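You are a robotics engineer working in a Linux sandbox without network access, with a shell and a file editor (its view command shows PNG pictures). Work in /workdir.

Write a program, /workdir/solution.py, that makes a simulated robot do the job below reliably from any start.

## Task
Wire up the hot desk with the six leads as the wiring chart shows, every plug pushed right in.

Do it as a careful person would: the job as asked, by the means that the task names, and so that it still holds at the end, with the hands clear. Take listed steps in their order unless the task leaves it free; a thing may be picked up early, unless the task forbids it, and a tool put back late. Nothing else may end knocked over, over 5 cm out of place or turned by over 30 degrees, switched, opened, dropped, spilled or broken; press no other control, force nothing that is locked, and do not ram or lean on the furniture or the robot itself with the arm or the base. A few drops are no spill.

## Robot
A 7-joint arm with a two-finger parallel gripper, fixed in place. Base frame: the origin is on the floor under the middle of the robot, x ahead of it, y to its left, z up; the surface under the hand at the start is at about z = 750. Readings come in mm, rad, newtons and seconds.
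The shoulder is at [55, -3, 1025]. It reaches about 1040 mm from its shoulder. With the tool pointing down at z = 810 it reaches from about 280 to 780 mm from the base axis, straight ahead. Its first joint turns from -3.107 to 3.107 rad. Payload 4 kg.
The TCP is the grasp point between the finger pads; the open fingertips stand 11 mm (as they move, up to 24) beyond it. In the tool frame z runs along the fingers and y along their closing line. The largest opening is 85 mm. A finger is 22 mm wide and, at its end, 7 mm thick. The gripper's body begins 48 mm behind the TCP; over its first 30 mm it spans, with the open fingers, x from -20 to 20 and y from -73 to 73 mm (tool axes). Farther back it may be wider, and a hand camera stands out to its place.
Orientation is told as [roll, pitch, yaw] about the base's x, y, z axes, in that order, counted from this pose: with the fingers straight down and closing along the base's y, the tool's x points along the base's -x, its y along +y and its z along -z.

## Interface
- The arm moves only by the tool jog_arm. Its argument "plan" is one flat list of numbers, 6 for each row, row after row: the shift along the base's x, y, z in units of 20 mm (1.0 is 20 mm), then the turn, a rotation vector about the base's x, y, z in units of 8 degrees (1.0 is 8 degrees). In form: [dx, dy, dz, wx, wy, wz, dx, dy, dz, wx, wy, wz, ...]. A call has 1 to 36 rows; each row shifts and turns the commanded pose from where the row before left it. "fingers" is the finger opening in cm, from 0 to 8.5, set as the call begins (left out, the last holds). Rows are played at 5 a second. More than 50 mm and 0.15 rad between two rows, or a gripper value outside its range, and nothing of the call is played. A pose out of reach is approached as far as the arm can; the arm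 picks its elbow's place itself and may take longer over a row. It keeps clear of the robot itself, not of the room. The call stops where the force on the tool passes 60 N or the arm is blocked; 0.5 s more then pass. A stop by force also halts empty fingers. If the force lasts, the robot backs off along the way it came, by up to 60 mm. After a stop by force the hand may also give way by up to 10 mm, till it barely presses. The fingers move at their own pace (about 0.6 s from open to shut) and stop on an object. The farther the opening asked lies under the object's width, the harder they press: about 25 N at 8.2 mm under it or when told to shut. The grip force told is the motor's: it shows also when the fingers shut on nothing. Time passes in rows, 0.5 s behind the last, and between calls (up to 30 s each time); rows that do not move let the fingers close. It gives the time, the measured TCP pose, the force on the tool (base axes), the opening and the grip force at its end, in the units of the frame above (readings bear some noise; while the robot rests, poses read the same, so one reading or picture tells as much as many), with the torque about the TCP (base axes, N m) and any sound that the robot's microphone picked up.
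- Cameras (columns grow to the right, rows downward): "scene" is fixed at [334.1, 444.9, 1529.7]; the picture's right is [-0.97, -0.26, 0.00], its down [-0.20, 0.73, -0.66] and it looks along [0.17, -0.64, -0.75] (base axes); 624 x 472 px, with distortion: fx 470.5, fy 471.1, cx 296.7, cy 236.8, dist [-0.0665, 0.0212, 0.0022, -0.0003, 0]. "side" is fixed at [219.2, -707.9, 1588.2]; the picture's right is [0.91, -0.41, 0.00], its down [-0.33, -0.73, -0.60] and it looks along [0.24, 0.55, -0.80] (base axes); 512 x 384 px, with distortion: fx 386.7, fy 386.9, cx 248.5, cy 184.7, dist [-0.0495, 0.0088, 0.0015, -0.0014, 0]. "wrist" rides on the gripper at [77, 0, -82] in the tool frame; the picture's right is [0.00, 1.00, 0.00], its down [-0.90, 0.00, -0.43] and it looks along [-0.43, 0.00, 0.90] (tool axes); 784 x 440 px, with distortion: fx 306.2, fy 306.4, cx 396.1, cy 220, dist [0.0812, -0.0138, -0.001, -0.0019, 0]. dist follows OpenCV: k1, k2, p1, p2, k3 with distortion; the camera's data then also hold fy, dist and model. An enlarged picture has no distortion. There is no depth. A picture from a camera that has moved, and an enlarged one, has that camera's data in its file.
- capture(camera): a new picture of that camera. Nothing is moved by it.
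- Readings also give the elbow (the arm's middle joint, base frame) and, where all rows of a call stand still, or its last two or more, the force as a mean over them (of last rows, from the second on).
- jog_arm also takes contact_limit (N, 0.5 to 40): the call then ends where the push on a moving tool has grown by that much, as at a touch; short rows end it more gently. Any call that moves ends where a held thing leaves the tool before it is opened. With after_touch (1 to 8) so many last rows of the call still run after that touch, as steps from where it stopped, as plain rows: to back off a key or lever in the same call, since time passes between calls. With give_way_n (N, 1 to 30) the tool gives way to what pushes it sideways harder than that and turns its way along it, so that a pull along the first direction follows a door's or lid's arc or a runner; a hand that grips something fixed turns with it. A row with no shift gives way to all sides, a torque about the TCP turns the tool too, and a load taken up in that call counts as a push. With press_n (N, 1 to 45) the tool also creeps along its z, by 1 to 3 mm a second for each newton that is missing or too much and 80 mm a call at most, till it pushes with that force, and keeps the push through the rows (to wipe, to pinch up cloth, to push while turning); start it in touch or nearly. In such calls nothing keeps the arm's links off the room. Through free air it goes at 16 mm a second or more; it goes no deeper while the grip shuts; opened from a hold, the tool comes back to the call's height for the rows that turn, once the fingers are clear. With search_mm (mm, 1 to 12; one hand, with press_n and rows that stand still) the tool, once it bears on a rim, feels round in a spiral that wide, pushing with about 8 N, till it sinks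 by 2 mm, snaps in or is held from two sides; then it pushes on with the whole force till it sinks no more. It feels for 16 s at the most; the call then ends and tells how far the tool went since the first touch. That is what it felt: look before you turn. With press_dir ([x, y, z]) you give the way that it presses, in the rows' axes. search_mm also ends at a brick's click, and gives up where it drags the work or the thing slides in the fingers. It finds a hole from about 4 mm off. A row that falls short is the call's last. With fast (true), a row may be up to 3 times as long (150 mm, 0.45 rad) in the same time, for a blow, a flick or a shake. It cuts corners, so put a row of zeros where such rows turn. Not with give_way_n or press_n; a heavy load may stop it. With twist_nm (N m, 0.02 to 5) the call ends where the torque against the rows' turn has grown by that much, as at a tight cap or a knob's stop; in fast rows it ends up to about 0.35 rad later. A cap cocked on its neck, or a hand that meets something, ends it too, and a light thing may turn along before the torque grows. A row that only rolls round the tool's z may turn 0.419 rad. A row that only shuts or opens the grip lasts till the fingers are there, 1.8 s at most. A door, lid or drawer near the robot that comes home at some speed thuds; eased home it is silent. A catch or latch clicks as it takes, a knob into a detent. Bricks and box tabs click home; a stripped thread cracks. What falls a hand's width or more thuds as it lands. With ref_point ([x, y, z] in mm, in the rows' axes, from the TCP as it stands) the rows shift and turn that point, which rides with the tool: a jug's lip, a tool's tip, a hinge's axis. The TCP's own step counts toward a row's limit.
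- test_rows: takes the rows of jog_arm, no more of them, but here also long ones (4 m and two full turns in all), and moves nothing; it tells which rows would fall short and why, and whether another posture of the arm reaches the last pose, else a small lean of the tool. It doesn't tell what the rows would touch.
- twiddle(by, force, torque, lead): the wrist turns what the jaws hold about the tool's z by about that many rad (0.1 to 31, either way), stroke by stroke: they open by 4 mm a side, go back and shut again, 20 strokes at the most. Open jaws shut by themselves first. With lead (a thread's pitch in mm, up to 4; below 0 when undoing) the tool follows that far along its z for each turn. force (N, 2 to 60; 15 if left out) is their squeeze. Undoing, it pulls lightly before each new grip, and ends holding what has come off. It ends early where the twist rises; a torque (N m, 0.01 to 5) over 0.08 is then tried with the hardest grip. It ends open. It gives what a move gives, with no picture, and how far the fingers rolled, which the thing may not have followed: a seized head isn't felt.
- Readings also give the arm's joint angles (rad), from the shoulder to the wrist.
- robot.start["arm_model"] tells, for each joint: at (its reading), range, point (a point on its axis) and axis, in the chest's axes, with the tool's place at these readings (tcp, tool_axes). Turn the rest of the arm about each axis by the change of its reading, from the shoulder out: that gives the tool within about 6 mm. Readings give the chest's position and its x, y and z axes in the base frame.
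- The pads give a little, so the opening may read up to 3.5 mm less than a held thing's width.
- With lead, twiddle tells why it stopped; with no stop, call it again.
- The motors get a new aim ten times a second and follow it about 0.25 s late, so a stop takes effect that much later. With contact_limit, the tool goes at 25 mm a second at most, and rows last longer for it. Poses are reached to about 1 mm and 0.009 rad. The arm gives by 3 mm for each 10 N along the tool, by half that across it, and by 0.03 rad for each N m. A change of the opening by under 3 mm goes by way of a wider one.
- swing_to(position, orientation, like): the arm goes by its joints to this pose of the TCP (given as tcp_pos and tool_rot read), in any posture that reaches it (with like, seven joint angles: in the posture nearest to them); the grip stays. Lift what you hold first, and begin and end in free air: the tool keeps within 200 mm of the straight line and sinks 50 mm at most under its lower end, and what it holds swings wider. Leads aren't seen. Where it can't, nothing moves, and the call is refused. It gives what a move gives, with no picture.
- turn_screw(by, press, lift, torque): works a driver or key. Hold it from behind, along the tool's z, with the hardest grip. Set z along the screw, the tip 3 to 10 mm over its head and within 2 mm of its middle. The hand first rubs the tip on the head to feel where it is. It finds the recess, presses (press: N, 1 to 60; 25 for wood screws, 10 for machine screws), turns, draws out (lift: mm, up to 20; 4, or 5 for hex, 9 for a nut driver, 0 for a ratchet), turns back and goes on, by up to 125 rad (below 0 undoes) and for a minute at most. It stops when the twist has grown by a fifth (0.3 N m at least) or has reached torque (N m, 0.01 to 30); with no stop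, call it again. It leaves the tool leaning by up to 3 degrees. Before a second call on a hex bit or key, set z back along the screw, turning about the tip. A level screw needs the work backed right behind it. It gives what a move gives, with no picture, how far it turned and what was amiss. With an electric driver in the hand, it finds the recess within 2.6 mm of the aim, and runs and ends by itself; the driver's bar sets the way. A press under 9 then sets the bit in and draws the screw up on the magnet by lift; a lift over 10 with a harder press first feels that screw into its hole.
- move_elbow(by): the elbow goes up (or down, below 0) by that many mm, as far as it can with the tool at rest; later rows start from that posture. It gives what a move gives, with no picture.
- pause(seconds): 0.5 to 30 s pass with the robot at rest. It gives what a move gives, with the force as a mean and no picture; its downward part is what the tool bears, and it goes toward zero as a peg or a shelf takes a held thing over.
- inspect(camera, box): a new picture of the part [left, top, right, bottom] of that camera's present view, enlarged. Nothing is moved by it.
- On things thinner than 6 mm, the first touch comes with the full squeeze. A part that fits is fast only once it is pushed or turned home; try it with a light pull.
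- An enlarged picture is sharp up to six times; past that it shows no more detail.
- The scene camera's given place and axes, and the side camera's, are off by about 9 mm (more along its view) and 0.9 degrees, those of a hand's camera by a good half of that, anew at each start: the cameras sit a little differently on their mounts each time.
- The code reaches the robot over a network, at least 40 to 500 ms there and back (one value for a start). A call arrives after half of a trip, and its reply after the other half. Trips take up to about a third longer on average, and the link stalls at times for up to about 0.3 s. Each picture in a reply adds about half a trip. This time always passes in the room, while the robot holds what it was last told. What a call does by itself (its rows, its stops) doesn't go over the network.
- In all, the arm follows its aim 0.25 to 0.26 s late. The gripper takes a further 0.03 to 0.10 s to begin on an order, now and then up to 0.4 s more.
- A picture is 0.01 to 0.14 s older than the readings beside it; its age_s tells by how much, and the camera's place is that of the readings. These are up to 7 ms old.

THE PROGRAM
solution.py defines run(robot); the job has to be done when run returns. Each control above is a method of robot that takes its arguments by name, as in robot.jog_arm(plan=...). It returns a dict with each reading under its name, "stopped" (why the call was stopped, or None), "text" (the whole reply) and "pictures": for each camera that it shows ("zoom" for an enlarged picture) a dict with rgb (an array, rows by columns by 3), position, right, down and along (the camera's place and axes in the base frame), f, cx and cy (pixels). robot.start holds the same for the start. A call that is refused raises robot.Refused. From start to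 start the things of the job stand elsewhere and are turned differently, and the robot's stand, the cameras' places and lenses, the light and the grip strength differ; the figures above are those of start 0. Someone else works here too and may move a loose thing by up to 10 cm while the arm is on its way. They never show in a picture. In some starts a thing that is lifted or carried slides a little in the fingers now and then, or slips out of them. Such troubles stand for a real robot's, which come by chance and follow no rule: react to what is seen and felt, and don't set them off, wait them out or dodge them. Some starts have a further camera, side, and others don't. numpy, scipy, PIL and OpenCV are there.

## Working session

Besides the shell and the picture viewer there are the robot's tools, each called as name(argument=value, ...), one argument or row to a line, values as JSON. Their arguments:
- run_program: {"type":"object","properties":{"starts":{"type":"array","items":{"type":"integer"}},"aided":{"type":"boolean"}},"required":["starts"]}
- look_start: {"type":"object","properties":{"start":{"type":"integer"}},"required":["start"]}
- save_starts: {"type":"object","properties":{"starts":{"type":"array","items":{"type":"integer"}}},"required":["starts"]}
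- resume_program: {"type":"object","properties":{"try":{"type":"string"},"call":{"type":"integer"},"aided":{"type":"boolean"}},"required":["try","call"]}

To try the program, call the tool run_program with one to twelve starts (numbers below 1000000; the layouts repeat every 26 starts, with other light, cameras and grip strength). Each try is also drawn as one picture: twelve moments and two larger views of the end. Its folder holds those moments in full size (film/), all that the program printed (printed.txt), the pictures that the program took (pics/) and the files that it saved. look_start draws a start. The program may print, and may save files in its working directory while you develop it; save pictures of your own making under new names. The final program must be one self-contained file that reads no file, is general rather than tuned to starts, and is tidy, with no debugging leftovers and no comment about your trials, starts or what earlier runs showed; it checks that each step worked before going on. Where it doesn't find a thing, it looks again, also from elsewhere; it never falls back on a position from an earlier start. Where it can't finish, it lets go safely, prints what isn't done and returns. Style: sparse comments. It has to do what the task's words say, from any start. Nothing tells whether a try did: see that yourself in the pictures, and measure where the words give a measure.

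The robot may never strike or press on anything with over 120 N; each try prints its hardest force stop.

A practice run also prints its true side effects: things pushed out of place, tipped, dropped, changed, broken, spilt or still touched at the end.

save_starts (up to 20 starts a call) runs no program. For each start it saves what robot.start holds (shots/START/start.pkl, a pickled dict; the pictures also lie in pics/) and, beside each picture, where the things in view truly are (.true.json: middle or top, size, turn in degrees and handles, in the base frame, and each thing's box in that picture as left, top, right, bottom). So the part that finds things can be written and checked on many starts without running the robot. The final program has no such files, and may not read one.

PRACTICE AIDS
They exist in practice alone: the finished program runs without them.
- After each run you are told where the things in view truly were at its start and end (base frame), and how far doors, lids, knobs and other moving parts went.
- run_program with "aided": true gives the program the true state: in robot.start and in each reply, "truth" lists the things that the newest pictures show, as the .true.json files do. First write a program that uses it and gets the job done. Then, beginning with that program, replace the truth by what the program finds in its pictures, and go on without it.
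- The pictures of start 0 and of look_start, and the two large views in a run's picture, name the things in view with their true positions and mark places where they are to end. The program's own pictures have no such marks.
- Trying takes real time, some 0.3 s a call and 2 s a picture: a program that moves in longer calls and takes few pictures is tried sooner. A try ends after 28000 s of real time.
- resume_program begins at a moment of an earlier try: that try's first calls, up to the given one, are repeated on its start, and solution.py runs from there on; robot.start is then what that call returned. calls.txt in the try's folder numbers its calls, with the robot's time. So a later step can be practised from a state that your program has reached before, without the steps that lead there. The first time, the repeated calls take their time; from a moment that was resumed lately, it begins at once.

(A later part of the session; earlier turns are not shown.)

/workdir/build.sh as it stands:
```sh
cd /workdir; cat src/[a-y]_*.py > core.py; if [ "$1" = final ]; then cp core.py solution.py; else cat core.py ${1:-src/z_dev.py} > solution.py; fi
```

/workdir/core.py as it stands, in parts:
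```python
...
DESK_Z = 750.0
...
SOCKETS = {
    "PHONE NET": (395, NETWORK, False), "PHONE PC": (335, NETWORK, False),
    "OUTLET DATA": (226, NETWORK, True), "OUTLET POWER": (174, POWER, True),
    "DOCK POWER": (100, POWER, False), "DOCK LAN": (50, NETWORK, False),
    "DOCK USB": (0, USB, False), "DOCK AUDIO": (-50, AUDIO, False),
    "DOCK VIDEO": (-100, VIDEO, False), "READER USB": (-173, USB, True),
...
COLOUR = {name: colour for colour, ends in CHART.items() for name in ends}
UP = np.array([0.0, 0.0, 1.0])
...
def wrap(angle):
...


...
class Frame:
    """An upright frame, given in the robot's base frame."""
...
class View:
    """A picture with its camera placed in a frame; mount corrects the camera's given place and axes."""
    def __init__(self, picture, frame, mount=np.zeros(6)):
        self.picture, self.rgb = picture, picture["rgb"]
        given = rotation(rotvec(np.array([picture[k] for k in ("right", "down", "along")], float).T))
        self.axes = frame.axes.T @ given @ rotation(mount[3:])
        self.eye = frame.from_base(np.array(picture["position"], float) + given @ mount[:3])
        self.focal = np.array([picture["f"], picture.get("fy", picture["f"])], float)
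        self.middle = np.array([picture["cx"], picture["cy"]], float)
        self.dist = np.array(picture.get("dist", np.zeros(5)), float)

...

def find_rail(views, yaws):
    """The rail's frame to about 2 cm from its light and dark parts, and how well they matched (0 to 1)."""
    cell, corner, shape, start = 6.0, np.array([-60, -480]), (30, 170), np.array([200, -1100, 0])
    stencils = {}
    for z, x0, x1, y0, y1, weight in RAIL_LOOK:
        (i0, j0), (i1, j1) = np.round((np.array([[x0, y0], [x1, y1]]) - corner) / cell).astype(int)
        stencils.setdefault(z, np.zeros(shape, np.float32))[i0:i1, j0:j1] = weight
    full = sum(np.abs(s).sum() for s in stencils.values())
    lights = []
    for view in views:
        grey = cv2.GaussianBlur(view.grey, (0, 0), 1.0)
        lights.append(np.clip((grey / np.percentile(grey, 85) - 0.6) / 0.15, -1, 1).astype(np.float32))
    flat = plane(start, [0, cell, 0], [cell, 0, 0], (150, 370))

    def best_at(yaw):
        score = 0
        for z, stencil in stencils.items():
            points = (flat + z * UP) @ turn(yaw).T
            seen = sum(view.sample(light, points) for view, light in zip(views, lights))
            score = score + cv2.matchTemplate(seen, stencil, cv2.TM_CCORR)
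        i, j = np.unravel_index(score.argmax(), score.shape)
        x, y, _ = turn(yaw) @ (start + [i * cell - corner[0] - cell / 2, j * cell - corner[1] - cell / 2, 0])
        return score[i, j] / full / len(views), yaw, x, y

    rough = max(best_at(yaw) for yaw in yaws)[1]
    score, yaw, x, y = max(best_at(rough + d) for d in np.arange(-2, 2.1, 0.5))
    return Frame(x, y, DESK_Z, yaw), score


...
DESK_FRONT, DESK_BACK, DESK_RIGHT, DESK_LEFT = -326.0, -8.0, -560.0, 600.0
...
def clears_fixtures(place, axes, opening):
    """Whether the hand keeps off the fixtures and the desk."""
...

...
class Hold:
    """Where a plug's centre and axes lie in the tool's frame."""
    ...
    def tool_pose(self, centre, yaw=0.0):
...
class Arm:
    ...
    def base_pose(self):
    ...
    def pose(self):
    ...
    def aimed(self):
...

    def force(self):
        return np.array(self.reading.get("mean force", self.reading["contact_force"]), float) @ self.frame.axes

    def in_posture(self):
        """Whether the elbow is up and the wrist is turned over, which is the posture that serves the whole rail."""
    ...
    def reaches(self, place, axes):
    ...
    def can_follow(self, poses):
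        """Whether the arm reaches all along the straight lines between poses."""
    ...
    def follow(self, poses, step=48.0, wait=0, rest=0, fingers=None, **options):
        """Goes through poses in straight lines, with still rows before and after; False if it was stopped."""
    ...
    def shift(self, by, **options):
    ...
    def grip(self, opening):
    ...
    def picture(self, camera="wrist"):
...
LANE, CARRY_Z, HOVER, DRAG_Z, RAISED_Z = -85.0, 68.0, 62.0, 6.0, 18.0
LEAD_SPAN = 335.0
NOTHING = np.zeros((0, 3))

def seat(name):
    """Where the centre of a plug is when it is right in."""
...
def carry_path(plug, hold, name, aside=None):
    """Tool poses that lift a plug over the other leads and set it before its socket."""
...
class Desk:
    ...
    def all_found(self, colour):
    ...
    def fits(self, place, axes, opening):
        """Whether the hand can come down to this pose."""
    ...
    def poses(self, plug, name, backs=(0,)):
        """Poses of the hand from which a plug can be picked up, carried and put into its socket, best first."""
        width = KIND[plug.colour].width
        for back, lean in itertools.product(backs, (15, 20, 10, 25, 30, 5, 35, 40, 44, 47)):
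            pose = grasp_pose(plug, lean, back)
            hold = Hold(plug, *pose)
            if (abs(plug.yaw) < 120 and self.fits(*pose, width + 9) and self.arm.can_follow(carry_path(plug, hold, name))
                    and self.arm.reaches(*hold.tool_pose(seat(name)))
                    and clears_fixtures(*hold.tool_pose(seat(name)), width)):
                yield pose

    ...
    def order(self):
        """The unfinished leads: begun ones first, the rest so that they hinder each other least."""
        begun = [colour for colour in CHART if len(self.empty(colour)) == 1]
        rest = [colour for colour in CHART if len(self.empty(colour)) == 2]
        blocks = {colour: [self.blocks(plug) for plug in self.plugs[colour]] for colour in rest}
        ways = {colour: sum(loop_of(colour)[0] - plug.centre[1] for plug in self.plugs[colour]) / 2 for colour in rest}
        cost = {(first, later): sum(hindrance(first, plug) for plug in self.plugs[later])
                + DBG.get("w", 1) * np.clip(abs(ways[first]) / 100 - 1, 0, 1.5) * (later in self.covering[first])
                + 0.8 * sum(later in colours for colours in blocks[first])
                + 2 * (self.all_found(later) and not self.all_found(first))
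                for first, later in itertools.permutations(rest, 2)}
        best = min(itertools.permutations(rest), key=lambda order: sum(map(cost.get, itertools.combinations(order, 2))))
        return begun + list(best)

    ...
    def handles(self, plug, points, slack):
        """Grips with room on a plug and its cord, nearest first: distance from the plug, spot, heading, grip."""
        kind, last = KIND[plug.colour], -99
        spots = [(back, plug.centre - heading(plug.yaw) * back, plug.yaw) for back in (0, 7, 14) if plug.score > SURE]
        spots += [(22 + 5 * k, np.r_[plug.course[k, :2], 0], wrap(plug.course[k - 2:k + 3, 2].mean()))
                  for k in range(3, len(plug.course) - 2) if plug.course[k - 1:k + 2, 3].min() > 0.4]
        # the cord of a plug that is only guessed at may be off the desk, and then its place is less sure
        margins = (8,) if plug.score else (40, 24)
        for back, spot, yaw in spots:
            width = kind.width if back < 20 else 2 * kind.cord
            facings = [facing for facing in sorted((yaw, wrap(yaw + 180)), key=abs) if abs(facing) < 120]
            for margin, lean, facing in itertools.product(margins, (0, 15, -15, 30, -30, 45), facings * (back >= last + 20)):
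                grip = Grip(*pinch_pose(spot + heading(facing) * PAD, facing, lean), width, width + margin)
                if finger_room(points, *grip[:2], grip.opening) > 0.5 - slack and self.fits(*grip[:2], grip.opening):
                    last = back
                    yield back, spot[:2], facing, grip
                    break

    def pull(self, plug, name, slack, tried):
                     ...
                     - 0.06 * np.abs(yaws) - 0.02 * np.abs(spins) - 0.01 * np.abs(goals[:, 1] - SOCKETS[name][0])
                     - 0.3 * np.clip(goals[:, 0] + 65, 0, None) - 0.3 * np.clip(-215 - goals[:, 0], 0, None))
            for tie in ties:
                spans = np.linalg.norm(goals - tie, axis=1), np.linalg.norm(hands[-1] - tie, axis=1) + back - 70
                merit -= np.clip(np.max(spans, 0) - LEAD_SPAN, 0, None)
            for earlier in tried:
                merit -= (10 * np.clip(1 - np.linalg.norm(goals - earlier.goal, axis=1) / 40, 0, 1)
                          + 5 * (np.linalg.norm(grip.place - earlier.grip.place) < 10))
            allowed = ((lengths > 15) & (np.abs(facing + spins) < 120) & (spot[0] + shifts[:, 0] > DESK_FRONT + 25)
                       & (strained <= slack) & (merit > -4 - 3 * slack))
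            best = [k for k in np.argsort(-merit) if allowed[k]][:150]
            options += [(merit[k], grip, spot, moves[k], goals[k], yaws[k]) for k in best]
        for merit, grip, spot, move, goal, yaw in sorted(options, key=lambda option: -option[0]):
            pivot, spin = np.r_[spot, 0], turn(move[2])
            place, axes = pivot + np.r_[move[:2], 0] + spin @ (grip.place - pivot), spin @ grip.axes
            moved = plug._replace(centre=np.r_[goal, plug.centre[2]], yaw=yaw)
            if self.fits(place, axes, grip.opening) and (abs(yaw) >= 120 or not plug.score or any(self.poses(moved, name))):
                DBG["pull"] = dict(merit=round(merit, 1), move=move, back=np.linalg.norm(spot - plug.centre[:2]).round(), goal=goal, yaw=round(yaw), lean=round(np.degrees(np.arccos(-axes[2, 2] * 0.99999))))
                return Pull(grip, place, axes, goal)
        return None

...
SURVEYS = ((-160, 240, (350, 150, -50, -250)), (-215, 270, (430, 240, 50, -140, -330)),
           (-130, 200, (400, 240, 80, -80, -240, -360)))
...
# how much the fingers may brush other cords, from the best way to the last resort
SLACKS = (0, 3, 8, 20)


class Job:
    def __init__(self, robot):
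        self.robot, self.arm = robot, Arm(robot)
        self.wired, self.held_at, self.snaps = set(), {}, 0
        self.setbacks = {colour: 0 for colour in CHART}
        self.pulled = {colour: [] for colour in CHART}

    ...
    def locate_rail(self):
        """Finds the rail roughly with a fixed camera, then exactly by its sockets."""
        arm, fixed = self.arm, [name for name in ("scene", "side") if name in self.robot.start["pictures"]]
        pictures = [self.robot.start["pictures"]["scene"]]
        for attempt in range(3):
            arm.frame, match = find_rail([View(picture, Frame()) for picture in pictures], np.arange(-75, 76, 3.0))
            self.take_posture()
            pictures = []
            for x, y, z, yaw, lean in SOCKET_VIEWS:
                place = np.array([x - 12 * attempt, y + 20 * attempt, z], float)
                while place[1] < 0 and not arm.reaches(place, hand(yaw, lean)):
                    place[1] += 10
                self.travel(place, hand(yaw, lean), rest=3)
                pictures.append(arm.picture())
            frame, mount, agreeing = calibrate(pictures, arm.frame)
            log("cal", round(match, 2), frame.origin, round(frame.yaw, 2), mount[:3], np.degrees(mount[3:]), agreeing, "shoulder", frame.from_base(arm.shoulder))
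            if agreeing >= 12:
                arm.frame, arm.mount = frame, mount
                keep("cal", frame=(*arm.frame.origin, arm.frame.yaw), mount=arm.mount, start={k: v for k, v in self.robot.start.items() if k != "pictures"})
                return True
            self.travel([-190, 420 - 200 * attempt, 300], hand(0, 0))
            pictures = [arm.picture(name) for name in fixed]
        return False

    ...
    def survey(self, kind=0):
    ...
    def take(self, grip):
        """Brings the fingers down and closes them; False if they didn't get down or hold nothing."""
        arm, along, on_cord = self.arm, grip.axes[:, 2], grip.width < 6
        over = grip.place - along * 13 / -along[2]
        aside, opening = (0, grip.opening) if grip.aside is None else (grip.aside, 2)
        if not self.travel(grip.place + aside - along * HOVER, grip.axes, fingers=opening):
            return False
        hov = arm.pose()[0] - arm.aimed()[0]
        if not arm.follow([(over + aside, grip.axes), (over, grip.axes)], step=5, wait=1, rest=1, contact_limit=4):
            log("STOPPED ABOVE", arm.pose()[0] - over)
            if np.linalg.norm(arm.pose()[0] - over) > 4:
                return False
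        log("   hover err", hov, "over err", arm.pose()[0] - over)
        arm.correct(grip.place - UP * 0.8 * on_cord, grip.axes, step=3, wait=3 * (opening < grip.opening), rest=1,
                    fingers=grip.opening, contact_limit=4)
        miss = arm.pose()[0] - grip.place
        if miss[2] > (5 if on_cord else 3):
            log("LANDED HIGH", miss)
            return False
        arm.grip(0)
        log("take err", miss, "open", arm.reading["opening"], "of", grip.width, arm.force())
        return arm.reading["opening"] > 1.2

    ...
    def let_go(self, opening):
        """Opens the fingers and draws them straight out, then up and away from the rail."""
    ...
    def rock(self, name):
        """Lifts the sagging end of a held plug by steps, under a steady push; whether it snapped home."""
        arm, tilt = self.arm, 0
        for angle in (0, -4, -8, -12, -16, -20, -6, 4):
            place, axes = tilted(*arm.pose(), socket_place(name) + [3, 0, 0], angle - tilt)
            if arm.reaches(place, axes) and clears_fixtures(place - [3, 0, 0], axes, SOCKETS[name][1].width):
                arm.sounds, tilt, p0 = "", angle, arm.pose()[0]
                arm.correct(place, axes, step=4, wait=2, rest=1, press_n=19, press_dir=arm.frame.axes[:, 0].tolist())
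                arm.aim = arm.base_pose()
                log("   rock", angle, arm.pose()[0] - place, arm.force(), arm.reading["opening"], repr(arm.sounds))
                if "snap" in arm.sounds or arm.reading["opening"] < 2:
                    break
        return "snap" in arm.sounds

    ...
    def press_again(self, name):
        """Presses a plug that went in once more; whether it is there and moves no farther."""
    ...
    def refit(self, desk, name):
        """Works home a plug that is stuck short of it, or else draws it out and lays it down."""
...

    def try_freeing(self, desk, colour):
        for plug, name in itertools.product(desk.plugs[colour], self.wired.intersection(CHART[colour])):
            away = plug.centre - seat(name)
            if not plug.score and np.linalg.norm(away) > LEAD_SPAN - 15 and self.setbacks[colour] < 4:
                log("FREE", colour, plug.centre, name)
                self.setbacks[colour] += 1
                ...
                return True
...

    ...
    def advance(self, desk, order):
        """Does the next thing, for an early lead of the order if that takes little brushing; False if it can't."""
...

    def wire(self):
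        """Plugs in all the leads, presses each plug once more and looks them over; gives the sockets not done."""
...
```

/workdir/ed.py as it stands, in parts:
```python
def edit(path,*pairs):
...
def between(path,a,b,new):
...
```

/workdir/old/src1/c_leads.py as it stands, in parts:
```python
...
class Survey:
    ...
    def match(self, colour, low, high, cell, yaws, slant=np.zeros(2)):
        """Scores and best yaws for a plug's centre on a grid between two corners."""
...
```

View /workdir/v/seq.png

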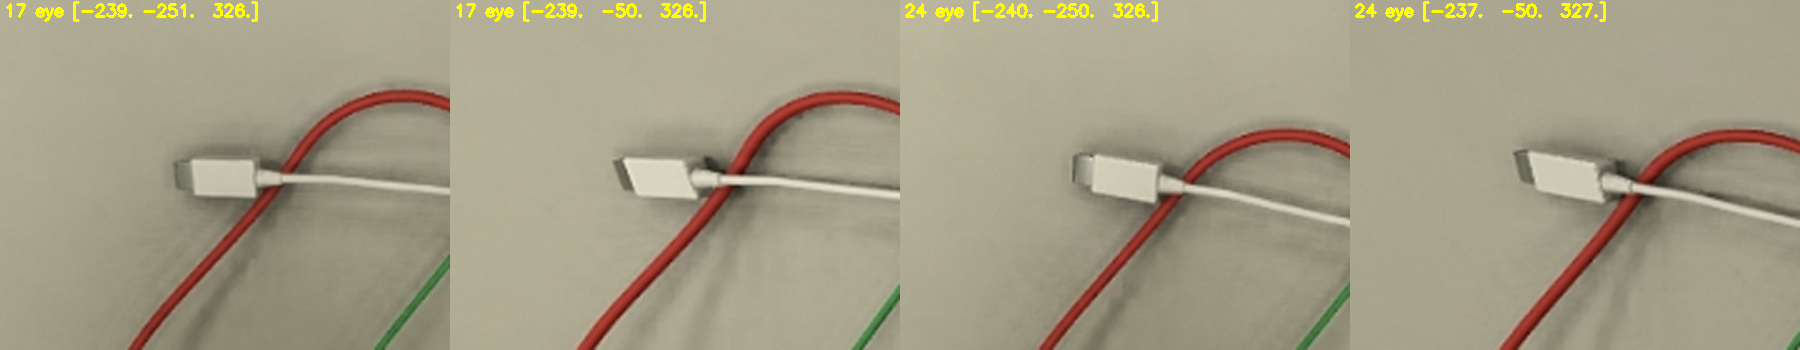

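```bash
cd /workdir && mkdir -p old/src_030 && cp src/* old/src_030/ && cp core.py old/core_030.py && cat ed.py && python3 - <<'E'
import re
from ed import *
import glob
for p in glob.glob('src/[a-y]_*.py'):
    out=[]
    for l in open(p).read().split('\n'):
        s=l.strip()
        if re.match(r'(log|keep)\(', s) or re.match(r'if .*: log\(', s) or s.startswith('DBG'): continue
        out.append(l)
    open(p,'w').write('\n'.join(out))
edit('src/a_head.py', ('self.picture, self.rgb = picture, picture["rgb"]', 'self.rgb = picture["rgb"]'))
edit('src/b_rail.py',
 ('''"""The rail's frame to about 2 cm from its light and dark parts, and how well they matched (0 to 1)."""''', '''"""The rail's frame to about 2 cm, from its light and dark parts."""'''),
 ('''    full = sum(np.abs(s).sum() for s in stencils.values())\n''', ''),
 ('return score[i, j] / full / len(views), yaw, x, y', 'return score[i, j], yaw, x, y'),
 ('def find_rail(views, yaws):', 'def find_rail(views):'),
 ('for yaw in yaws)[1]', 'for yaw in range(-75, 76, 3))[1]'),
 ('    score, yaw, x, y = max(', '    _, yaw, x, y = max('),
 ('return Frame(x, y, DESK_Z, yaw), score', 'return Frame(x, y, DESK_Z, yaw)'))
edit('src/m_arm.py', ('''    def force(self):
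        return np.array(self.reading.get("mean force", self.reading["contact_force"]), float) @ self.frame.axes

''', ''))
edit('src/n_plan.py', ('DBG.get("w", 1) * ', ''))
edit('src/p_job.py',
 ('arm.frame, match = find_rail([View(picture, Frame()) for picture in pictures], np.arange(-75, 76, 3.0))', 'arm.frame = find_rail([View(picture, Frame()) for picture in pictures])'),
 ('        hov = arm.pose()[0] - arm.aimed()[0]\n', ''),
 ('arm.sounds, tilt, p0 = "", angle, arm.pose()[0]', 'arm.sounds, tilt = "", angle'))
E
cat src/[a-y]_*.py > core.py; python3 -c "import core"; grep -nE "log\(|keep\(|DBG|KEPT|COUNT" core.py; awk 'length>120{print FILENAME": "FNR": "length}' src/[a-y]_*.py; sed -n 80,112p src/p_job.py
```

```text
def edit(path,*pairs):
    s=open(path).read()
    for a,b in pairs:
        assert s.count(a)==1,(s.count(a),a)
        s=s.replace(a,b)
    open(path,'w').write(s)
def between(path,a,b,new):
    s=open(path).read(); i=s.index(a); j=s.index(b,i) if b else len(s)
    open(path,'w').write(s[:i]+new+s[j:])
281:        off = np.log(small / desk)
src/n_plan.py: 145: 121
src/n_plan.py: 233: 125
src/n_plan.py: 280: 124
            pose = place - [0, side * inward, 0], turn(roll=side * roll) @ FINGERS_DOWN
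            if arm.stretch(*pose) < 700:
                break
        self.travel(*pose, rest=1, fingers=85)
        return arm.look()

    def survey(self, kind=0):
        x, z, ys = SURVEYS[kind]
        views = [self.view_from(x, y, z) for y in (ys if self.arm.pose()[0][1] > 50 else ys[::-1])]
        desk = Desk(Survey(views), self.arm, self.wired, set(self.held_at))
        self.wired = desk.wired
        return desk

    def take(self, grip):
        """Brings the fingers down and closes them; False if they didn't get down or hold nothing."""
        arm, along, on_cord = self.arm, grip.axes[:, 2], grip.width < 6
        over = grip.place - along * 13 / -along[2]
        aside, opening = (0, grip.opening) if grip.aside is None else (grip.aside, 2)
        if not self.travel(grip.place + aside - along * HOVER, grip.axes, fingers=opening):
            return False
        if not arm.follow([(over + aside, grip.axes), (over, grip.axes)], step=5, wait=1, rest=1, contact_limit=4):
            if np.linalg.norm(arm.pose()[0] - over) > 4:
                return False
        arm.correct(grip.place - UP * 0.8 * on_cord, grip.axes, step=3, wait=3 * (opening < grip.opening), rest=1,
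                    fingers=grip.opening, contact_limit=4)
        miss = arm.pose()[0] - grip.place
        if miss[2] > (5 if on_cord else 3):
            return False
        arm.grip(0)
        return arm.reading["opening"] > 1.2

    def holds(self, width):
        return abs(self.arm.reading["opening"] - width) < 1.2
```

```bash
cd /workdir && python3 - <<'E'
from ed import *
edit('src/p_job.py',
 ('''        self.wired, self.held_at, self.snaps = set(), {}, 0
''','''        self.wired, self.unchecked, self.held_at = set(), set(SOCKETS), {}
        self.snaps = self.high_landings = 0
'''),
 ('''        if not arm.follow([(over + aside, grip.axes), (over, grip.axes)], step=5, wait=1, rest=1, contact_limit=4):
            if np.linalg.norm(arm.pose()[0] - over) > 4:
                return False
''','''        free = arm.follow([(over + aside, grip.axes), (over, grip.axes)], step=5, wait=1, rest=1, contact_limit=4)
        if not free and np.linalg.norm(arm.pose()[0] - over) > 4:
            return False
'''),
 ('''        miss = arm.pose()[0] - grip.place
        if miss[2] > (5 if on_cord else 3):
            return False
''','''        # a finger that keeps landing on a cord may stay on it
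        if arm.pose()[0][2] - grip.place[2] > (5 if on_cord or self.high_landings > 1 else 3):
            self.high_landings += 1
            return False
        self.high_landings = 0
'''),
 ('''    def survey(self, kind=0):
''','''    def survey(self, kind):
        """Looks over the desk, and notes which plugs have come out again."""
'''),
 ('''    def try_freeing(self, desk, colour):
''','''    def try_freeing(self, desk, colour):
        """Frees a lead that is drawn taut to a hidden plug."""
'''),
)
between('src/p_job.py','    def wire(self):',None,'''    def press_all(self):
        names = [name for name in SOCKETS if name in self.unchecked][::1 if self.arm.pose()[0][1] > 50 else -1]
        self.unchecked = {name for name in names if not self.press_again(name)}

    def wire(self):
        """Plugs in all the leads, presses each plug once more and looks them over."""
        looks = presses = 0
        for _ in range(MOST_STEPS):
            desk = self.survey(looks % len(SURVEYS))
            if desk.lodged:
                self.setbacks[COLOUR[desk.lodged[0]]] += 1
                self.refit(desk, desk.lodged[0])
                continue
            order = desk.order()
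            if not order:
                if not self.unchecked or presses == MOST_PRESSES:
                    return
                self.press_all()
                presses += 1
            elif (desk.all_found(order[0]) or looks >= len(SURVEYS) - 1) and self.advance(desk, order):
                looks, self.unchecked = 0, set(SOCKETS)
            elif looks < 2 * len(SURVEYS):
                looks += 1
            else:
                return

    def set_down(self):
        """Lowers whatever the fingers are shut on until it touches, and lets it go."""
        arm = self.arm
        if arm.reading["grasp_force"] > 5:
            arm.aim = arm.base_pose()
            arm.shift(-UP * CARRY_Z, step=4, contact_limit=4)
            self.let_go(arm.reading["opening"] + 9)

    def report(self):
        for name in SOCKETS:
            if name not in self.wired:
                print(f"Not done: the {COLOUR[name]} lead isn't in {name}.")
            elif name in self.unchecked:
                print(f"Not checked: the {COLOUR[name]} plug in {name} may not be right in.")
        if len(self.wired) == len(SOCKETS) and not self.unchecked:
            print("All twelve plugs are in and were pressed home.")


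def run(robot):
    job = Job(robot)
    try:
        if job.locate_rail():
            job.wire()
        else:
            print("The rail with the sockets wasn't found.")
    except robot.Refused as refusal:
        print("A move was refused:", refusal)
        job.set_down()
    job.report()
''')
edit('src/p_job.py',('SLACKS = (0, 3, 8, 20)\n','SLACKS = (0, 3, 8, 20)\nMOST_STEPS, MOST_PRESSES = 80, 4\n'))
edit('src/n_plan.py',
('''            hold = Hold(plug, *pose)
            if (abs(plug.yaw) < 120 and self.fits(*pose, width + 9) and self.arm.can_follow(carry_path(plug, hold, name))
                    and self.arm.reaches(*hold.tool_pose(seat(name)))
                    and clears_fixtures(*hold.tool_pose(seat(name)), width)):
''','''            hold = Hold(plug, *pose)
            home = hold.tool_pose(seat(name))
            if (abs(plug.yaw) < MOST_YAW and self.fits(*pose, width + 9) and self.arm.reaches(*home)
                    and self.arm.can_follow(carry_path(plug, hold, name)) and clears_fixtures(*home, width)):
'''),
('''            facings = [facing for facing in sorted((yaw, wrap(yaw + 180)), key=abs) if abs(facing) < 120]
            for margin, lean, facing in itertools.product(margins, (0, 15, -15, 30, -30, 45), facings * (back >= last + 20)):
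''','''            if back < last + 20:
                continue
            facings = [facing for facing in sorted((yaw, wrap(yaw + 180)), key=abs) if abs(facing) < MOST_YAW]
            for margin, lean, facing in itertools.product(margins, (0, 15, -15, 30, -30, 45), facings):
'''),
('''            if self.fits(place, axes, grip.opening) and (abs(yaw) >= 120 or not plug.score or any(self.poses(moved, name))):
''','''            needs_more = abs(yaw) >= MOST_YAW or not plug.score
            if self.fits(place, axes, grip.opening) and (needs_more or any(self.poses(moved, name))):
'''),
('''            allowed = ((lengths > 15) & (np.abs(facing + spins) < 120) & (spot[0] + shifts[:, 0] > DESK_FRONT + 25)
                       & (strained <= slack) & (merit > -4 - 3 * slack))
''','''            allowed = ((lengths > 15) & (np.abs(facing + spins) < MOST_YAW) & (hands[-1, :, 0] > DESK_FRONT + 25)
                       & (strained <= slack) & (merit > -4 - 3 * slack))
'''),
('LEAD_SPAN = 335.0\n','LEAD_SPAN, MOST_YAW = 335.0, 120.0\n'),
('for merit, grip, spot, move, goal, yaw in sorted(options','for _, grip, spot, move, goal, yaw in sorted(options'),
)
E
cat > unused.py <<'E'
import ast,sys,collections
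src=open('core.py').read(); t=ast.parse(src)
loads=collections.Counter(n.id for n in ast.walk(t) if isinstance(n,ast.Name) and isinstance(n.ctx,ast.Load))
attrs=collections.Counter(n.attr for n in ast.walk(t) if isinstance(n,ast.Attribute) and isinstance(n.ctx,ast.Load))
for n in t.body:
    names=[]
    if isinstance(n,(ast.FunctionDef,ast.ClassDef)): names=[n.name]
    if isinstance(n,ast.Assign): names=[x.id for tt in n.targets for x in ast.walk(tt) if isinstance(x,ast.Name)]
    if isinstance(n,(ast.Import,ast.ImportFrom)): names=[a.asname or a.name for a in n.names]
    for x in names:
        if not loads[x]: print('unused top',x)
    if isinstance(n,ast.ClassDef):
        for m in n.body:
            if isinstance(m,ast.FunctionDef) and not attrs[m.name] and not m.name.startswith('__'): print('unused method',n.name,m.name)
for n in ast.walk(t):
    if isinstance(n,ast.Attribute) and isinstance(n.ctx,ast.Store) and not attrs[n.attr]: print('unused attr',n.attr)
import builtins
top=set(dir(builtins))
for n in t.body:
    if isinstance(n,(ast.FunctionDef,ast.ClassDef)): top.add(n.name)
    elif isinstance(n,ast.Assign): top|={x.id for tt in n.targets for x in ast.walk(tt) if isinstance(x,ast.Name)}
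    elif isinstance(n,(ast.Import,ast.ImportFrom)): top|={a.asname or a.name for a in n.names}
fs=[m for n in t.body for m in ([n] if isinstance(n,ast.FunctionDef) else n.body if isinstance(n,ast.ClassDef) else []) if isinstance(m,ast.FunctionDef)]
for f in fs:
    st={n.id for n in ast.walk(f) if isinstance(n,ast.Name) and isinstance(n.ctx,ast.Store)}|{a.arg for a in ast.walk(f) if isinstance(a,ast.arg)}|{n.name for n in ast.walk(f) if isinstance(n,(ast.FunctionDef,ast.ExceptHandler)) and n is not f}
    ld={n.id for n in ast.walk(f) if isinstance(n,ast.Name) and isinstance(n.ctx,ast.Load)}
    if st-ld-{'_','self'}: print('unused local',f.name,st-ld-{'_','self'})
    if ld-st-top: print('undefined',f.name,ld-st-top)
    if st&top-{'round'}: print('shadows',f.name,st&top)
E
cat src/[a-y]_*.py > core.py; python3 unused.py; awk 'length>120{print FILENAME": "FNR": "length}' core.py; grep -n -B3 "^# -----" core.py | head -50; wc core.py
```

```text
unused top run
unused local take_posture {None}
135-    return np.asarray(corner, float) + columns[..., None] * np.asarray(across) + rows[..., None] * np.asarray(down)
136-
137-
138:# ---------------------------------------------------------------- the rail
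--
261-        agreeing = int(np.sum(np.linalg.norm(misses(state), axis=1) < 0.7))
262-    return Frame(*state[6:]), state[:6], agreeing
263-
264:# ---------------------------------------------------------------- the leads on the desk
--
514-            top.erase(["black", "white"], tip)
515-        return {colour: self.cloud(colour) for colour in CHART}
516-
517:# ---------------------------------------------------------------- the hand's shape
--
597-    def plug_centre(self, place, axes):
598-        return place + axes @ self.centre
599-
600:# ---------------------------------------------------------------- the arm
--
703-        return View(self.picture(), self.frame, self.mount)
704-
705-
706:# ---------------------------------------------------------------- what to do next
--
1012-    return guesses
1013-
1014-
1015:# ---------------------------------------------------------------- the job
 1392  9002 72370 core.py
```

```bash
cd /workdir && cat > build.sh <<'E'
cd /workdir
python3 - <<'P'
import glob
parts = [open(p).read().strip("\n") for p in sorted(glob.glob("src/[a-y]_*.py"))]
open("core.py", "w").write("\n\n\n".join(parts) + "\n")
P
if [ -z "$1" ]; then cp core.py solution.py; else cat core.py $1 > solution.py; fi
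E
cat > src/z_refuse.py <<'E'


Job.enter = lambda self, hold, name: self.robot.jog_arm(plan=[9, 0, 0, 0, 0, 0])
E
bash build.sh src/z_refuse.py && python3 -c "import solution"
```

```text
(no output)
```

run_program(
  starts=[0],
)

```text
start 0: the program ran to its end; ended at 72 s after 29 calls; force stops 0; side effects: none; picture: runs/032_start0/film.png
truly, at the start (base frame, mm): black lead middle [368.0, 60.0, 752.0]; black plug middle [490.0, 22.0, 756.0], turned -122.0 degrees; black plug middle [457.0, -32.0, 756.0], turned -122.0 degrees; blue lead middle [424.0, -58.0, 753.0]; blue plug middle [552.0, -88.0, 756.0], turned -120.0 degrees; blue plug middle [520.0, -144.0, 756.0], turned -120.0 degrees; yellow lead middle [426.0, 177.0, 753.0]; yellow plug middle [551.0, 145.0, 756.0], turned -119.0 degrees; yellow plug middle [521.0, 89.0, 756.0], turned -119.0 degrees; white lead middle [344.0, -503.0, 752.0]; white plug middle [470.0, -477.0, 755.0], turned -93.0 degrees; white plug middle [466.0, -541.0, 755.0], turned -93.0 degrees; green lead middle [402.0, -219.0, 752.0]; green plug middle [533.0, -222.0, 755.0], turned -105.0 degrees; green plug middle [516.0, -284.0, 755.0], turned -105.0 degrees; red lead middle [393.0, -359.0, 753.0]
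truly, at the end (base frame, mm): black lead middle [369.0, 64.0, 752.0]; black plug middle [490.0, 22.0, 756.0], turned -122.0 degrees; black plug middle [462.0, -22.0, 756.0], turned -125.0 degrees; blue lead middle [445.0, 57.0, 757.0]; blue plug middle [573.0, 175.0, 758.0], turned -70.0 degrees; blue plug middle [509.0, -109.0, 756.0], turned -149.0 degrees; yellow lead middle [426.0, 176.0, 753.0]; yellow plug middle [551.0, 140.0, 756.0], turned -118.0 degrees; yellow plug middle [521.0, 89.0, 756.0], turned -119.0 degrees; white lead middle [344.0, -503.0, 752.0]; white plug middle [470.0, -477.0, 755.0], turned -93.0 degrees; white plug middle [466.0, -541.0, 755.0], turned -93.0 degrees; green lead middle [402.0, -219.0, 752.0]; green plug middle [533.0, -222.0, 755.0], turned -105.0 degrees; green plug middle [516.0, -284.0, 755.0], turned -105.0 degrees; red lead middle [393.0, -359.0, 753.0]
A move was refused: row 1 steps farther than a row can; nothing moved
Not done: the blue lead isn't in PHONE NET.
Not done: the yellow lead isn't in PHONE PC.
Not done: the blue lead isn't in OUTLET DATA.
Not done: the black lead isn't in OUTLET POWER.
Not done: the black lead isn't in DOCK POWER.
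Not done: the yellow lead isn't in DOCK LAN.
Not done: the white lead isn't in DOCK USB.
Not done: the green lead isn't in DOCK AUDIO.
Not done: the red lead isn't in DOCK VIDEO.
Not done: the white lead isn't in READER USB.
Not done: the green lead isn't in SPEAKER AUDIO.
Not done: the red lead isn't in MONITOR VIDEO.
```

```bash
cd /workdir && bash build.sh && python3 -c "import solution" && cp solution.py old/final_033.py && md5sum solution.py
```

```text
a182deb7e1283945dc90d79302b5b862  solution.py
```

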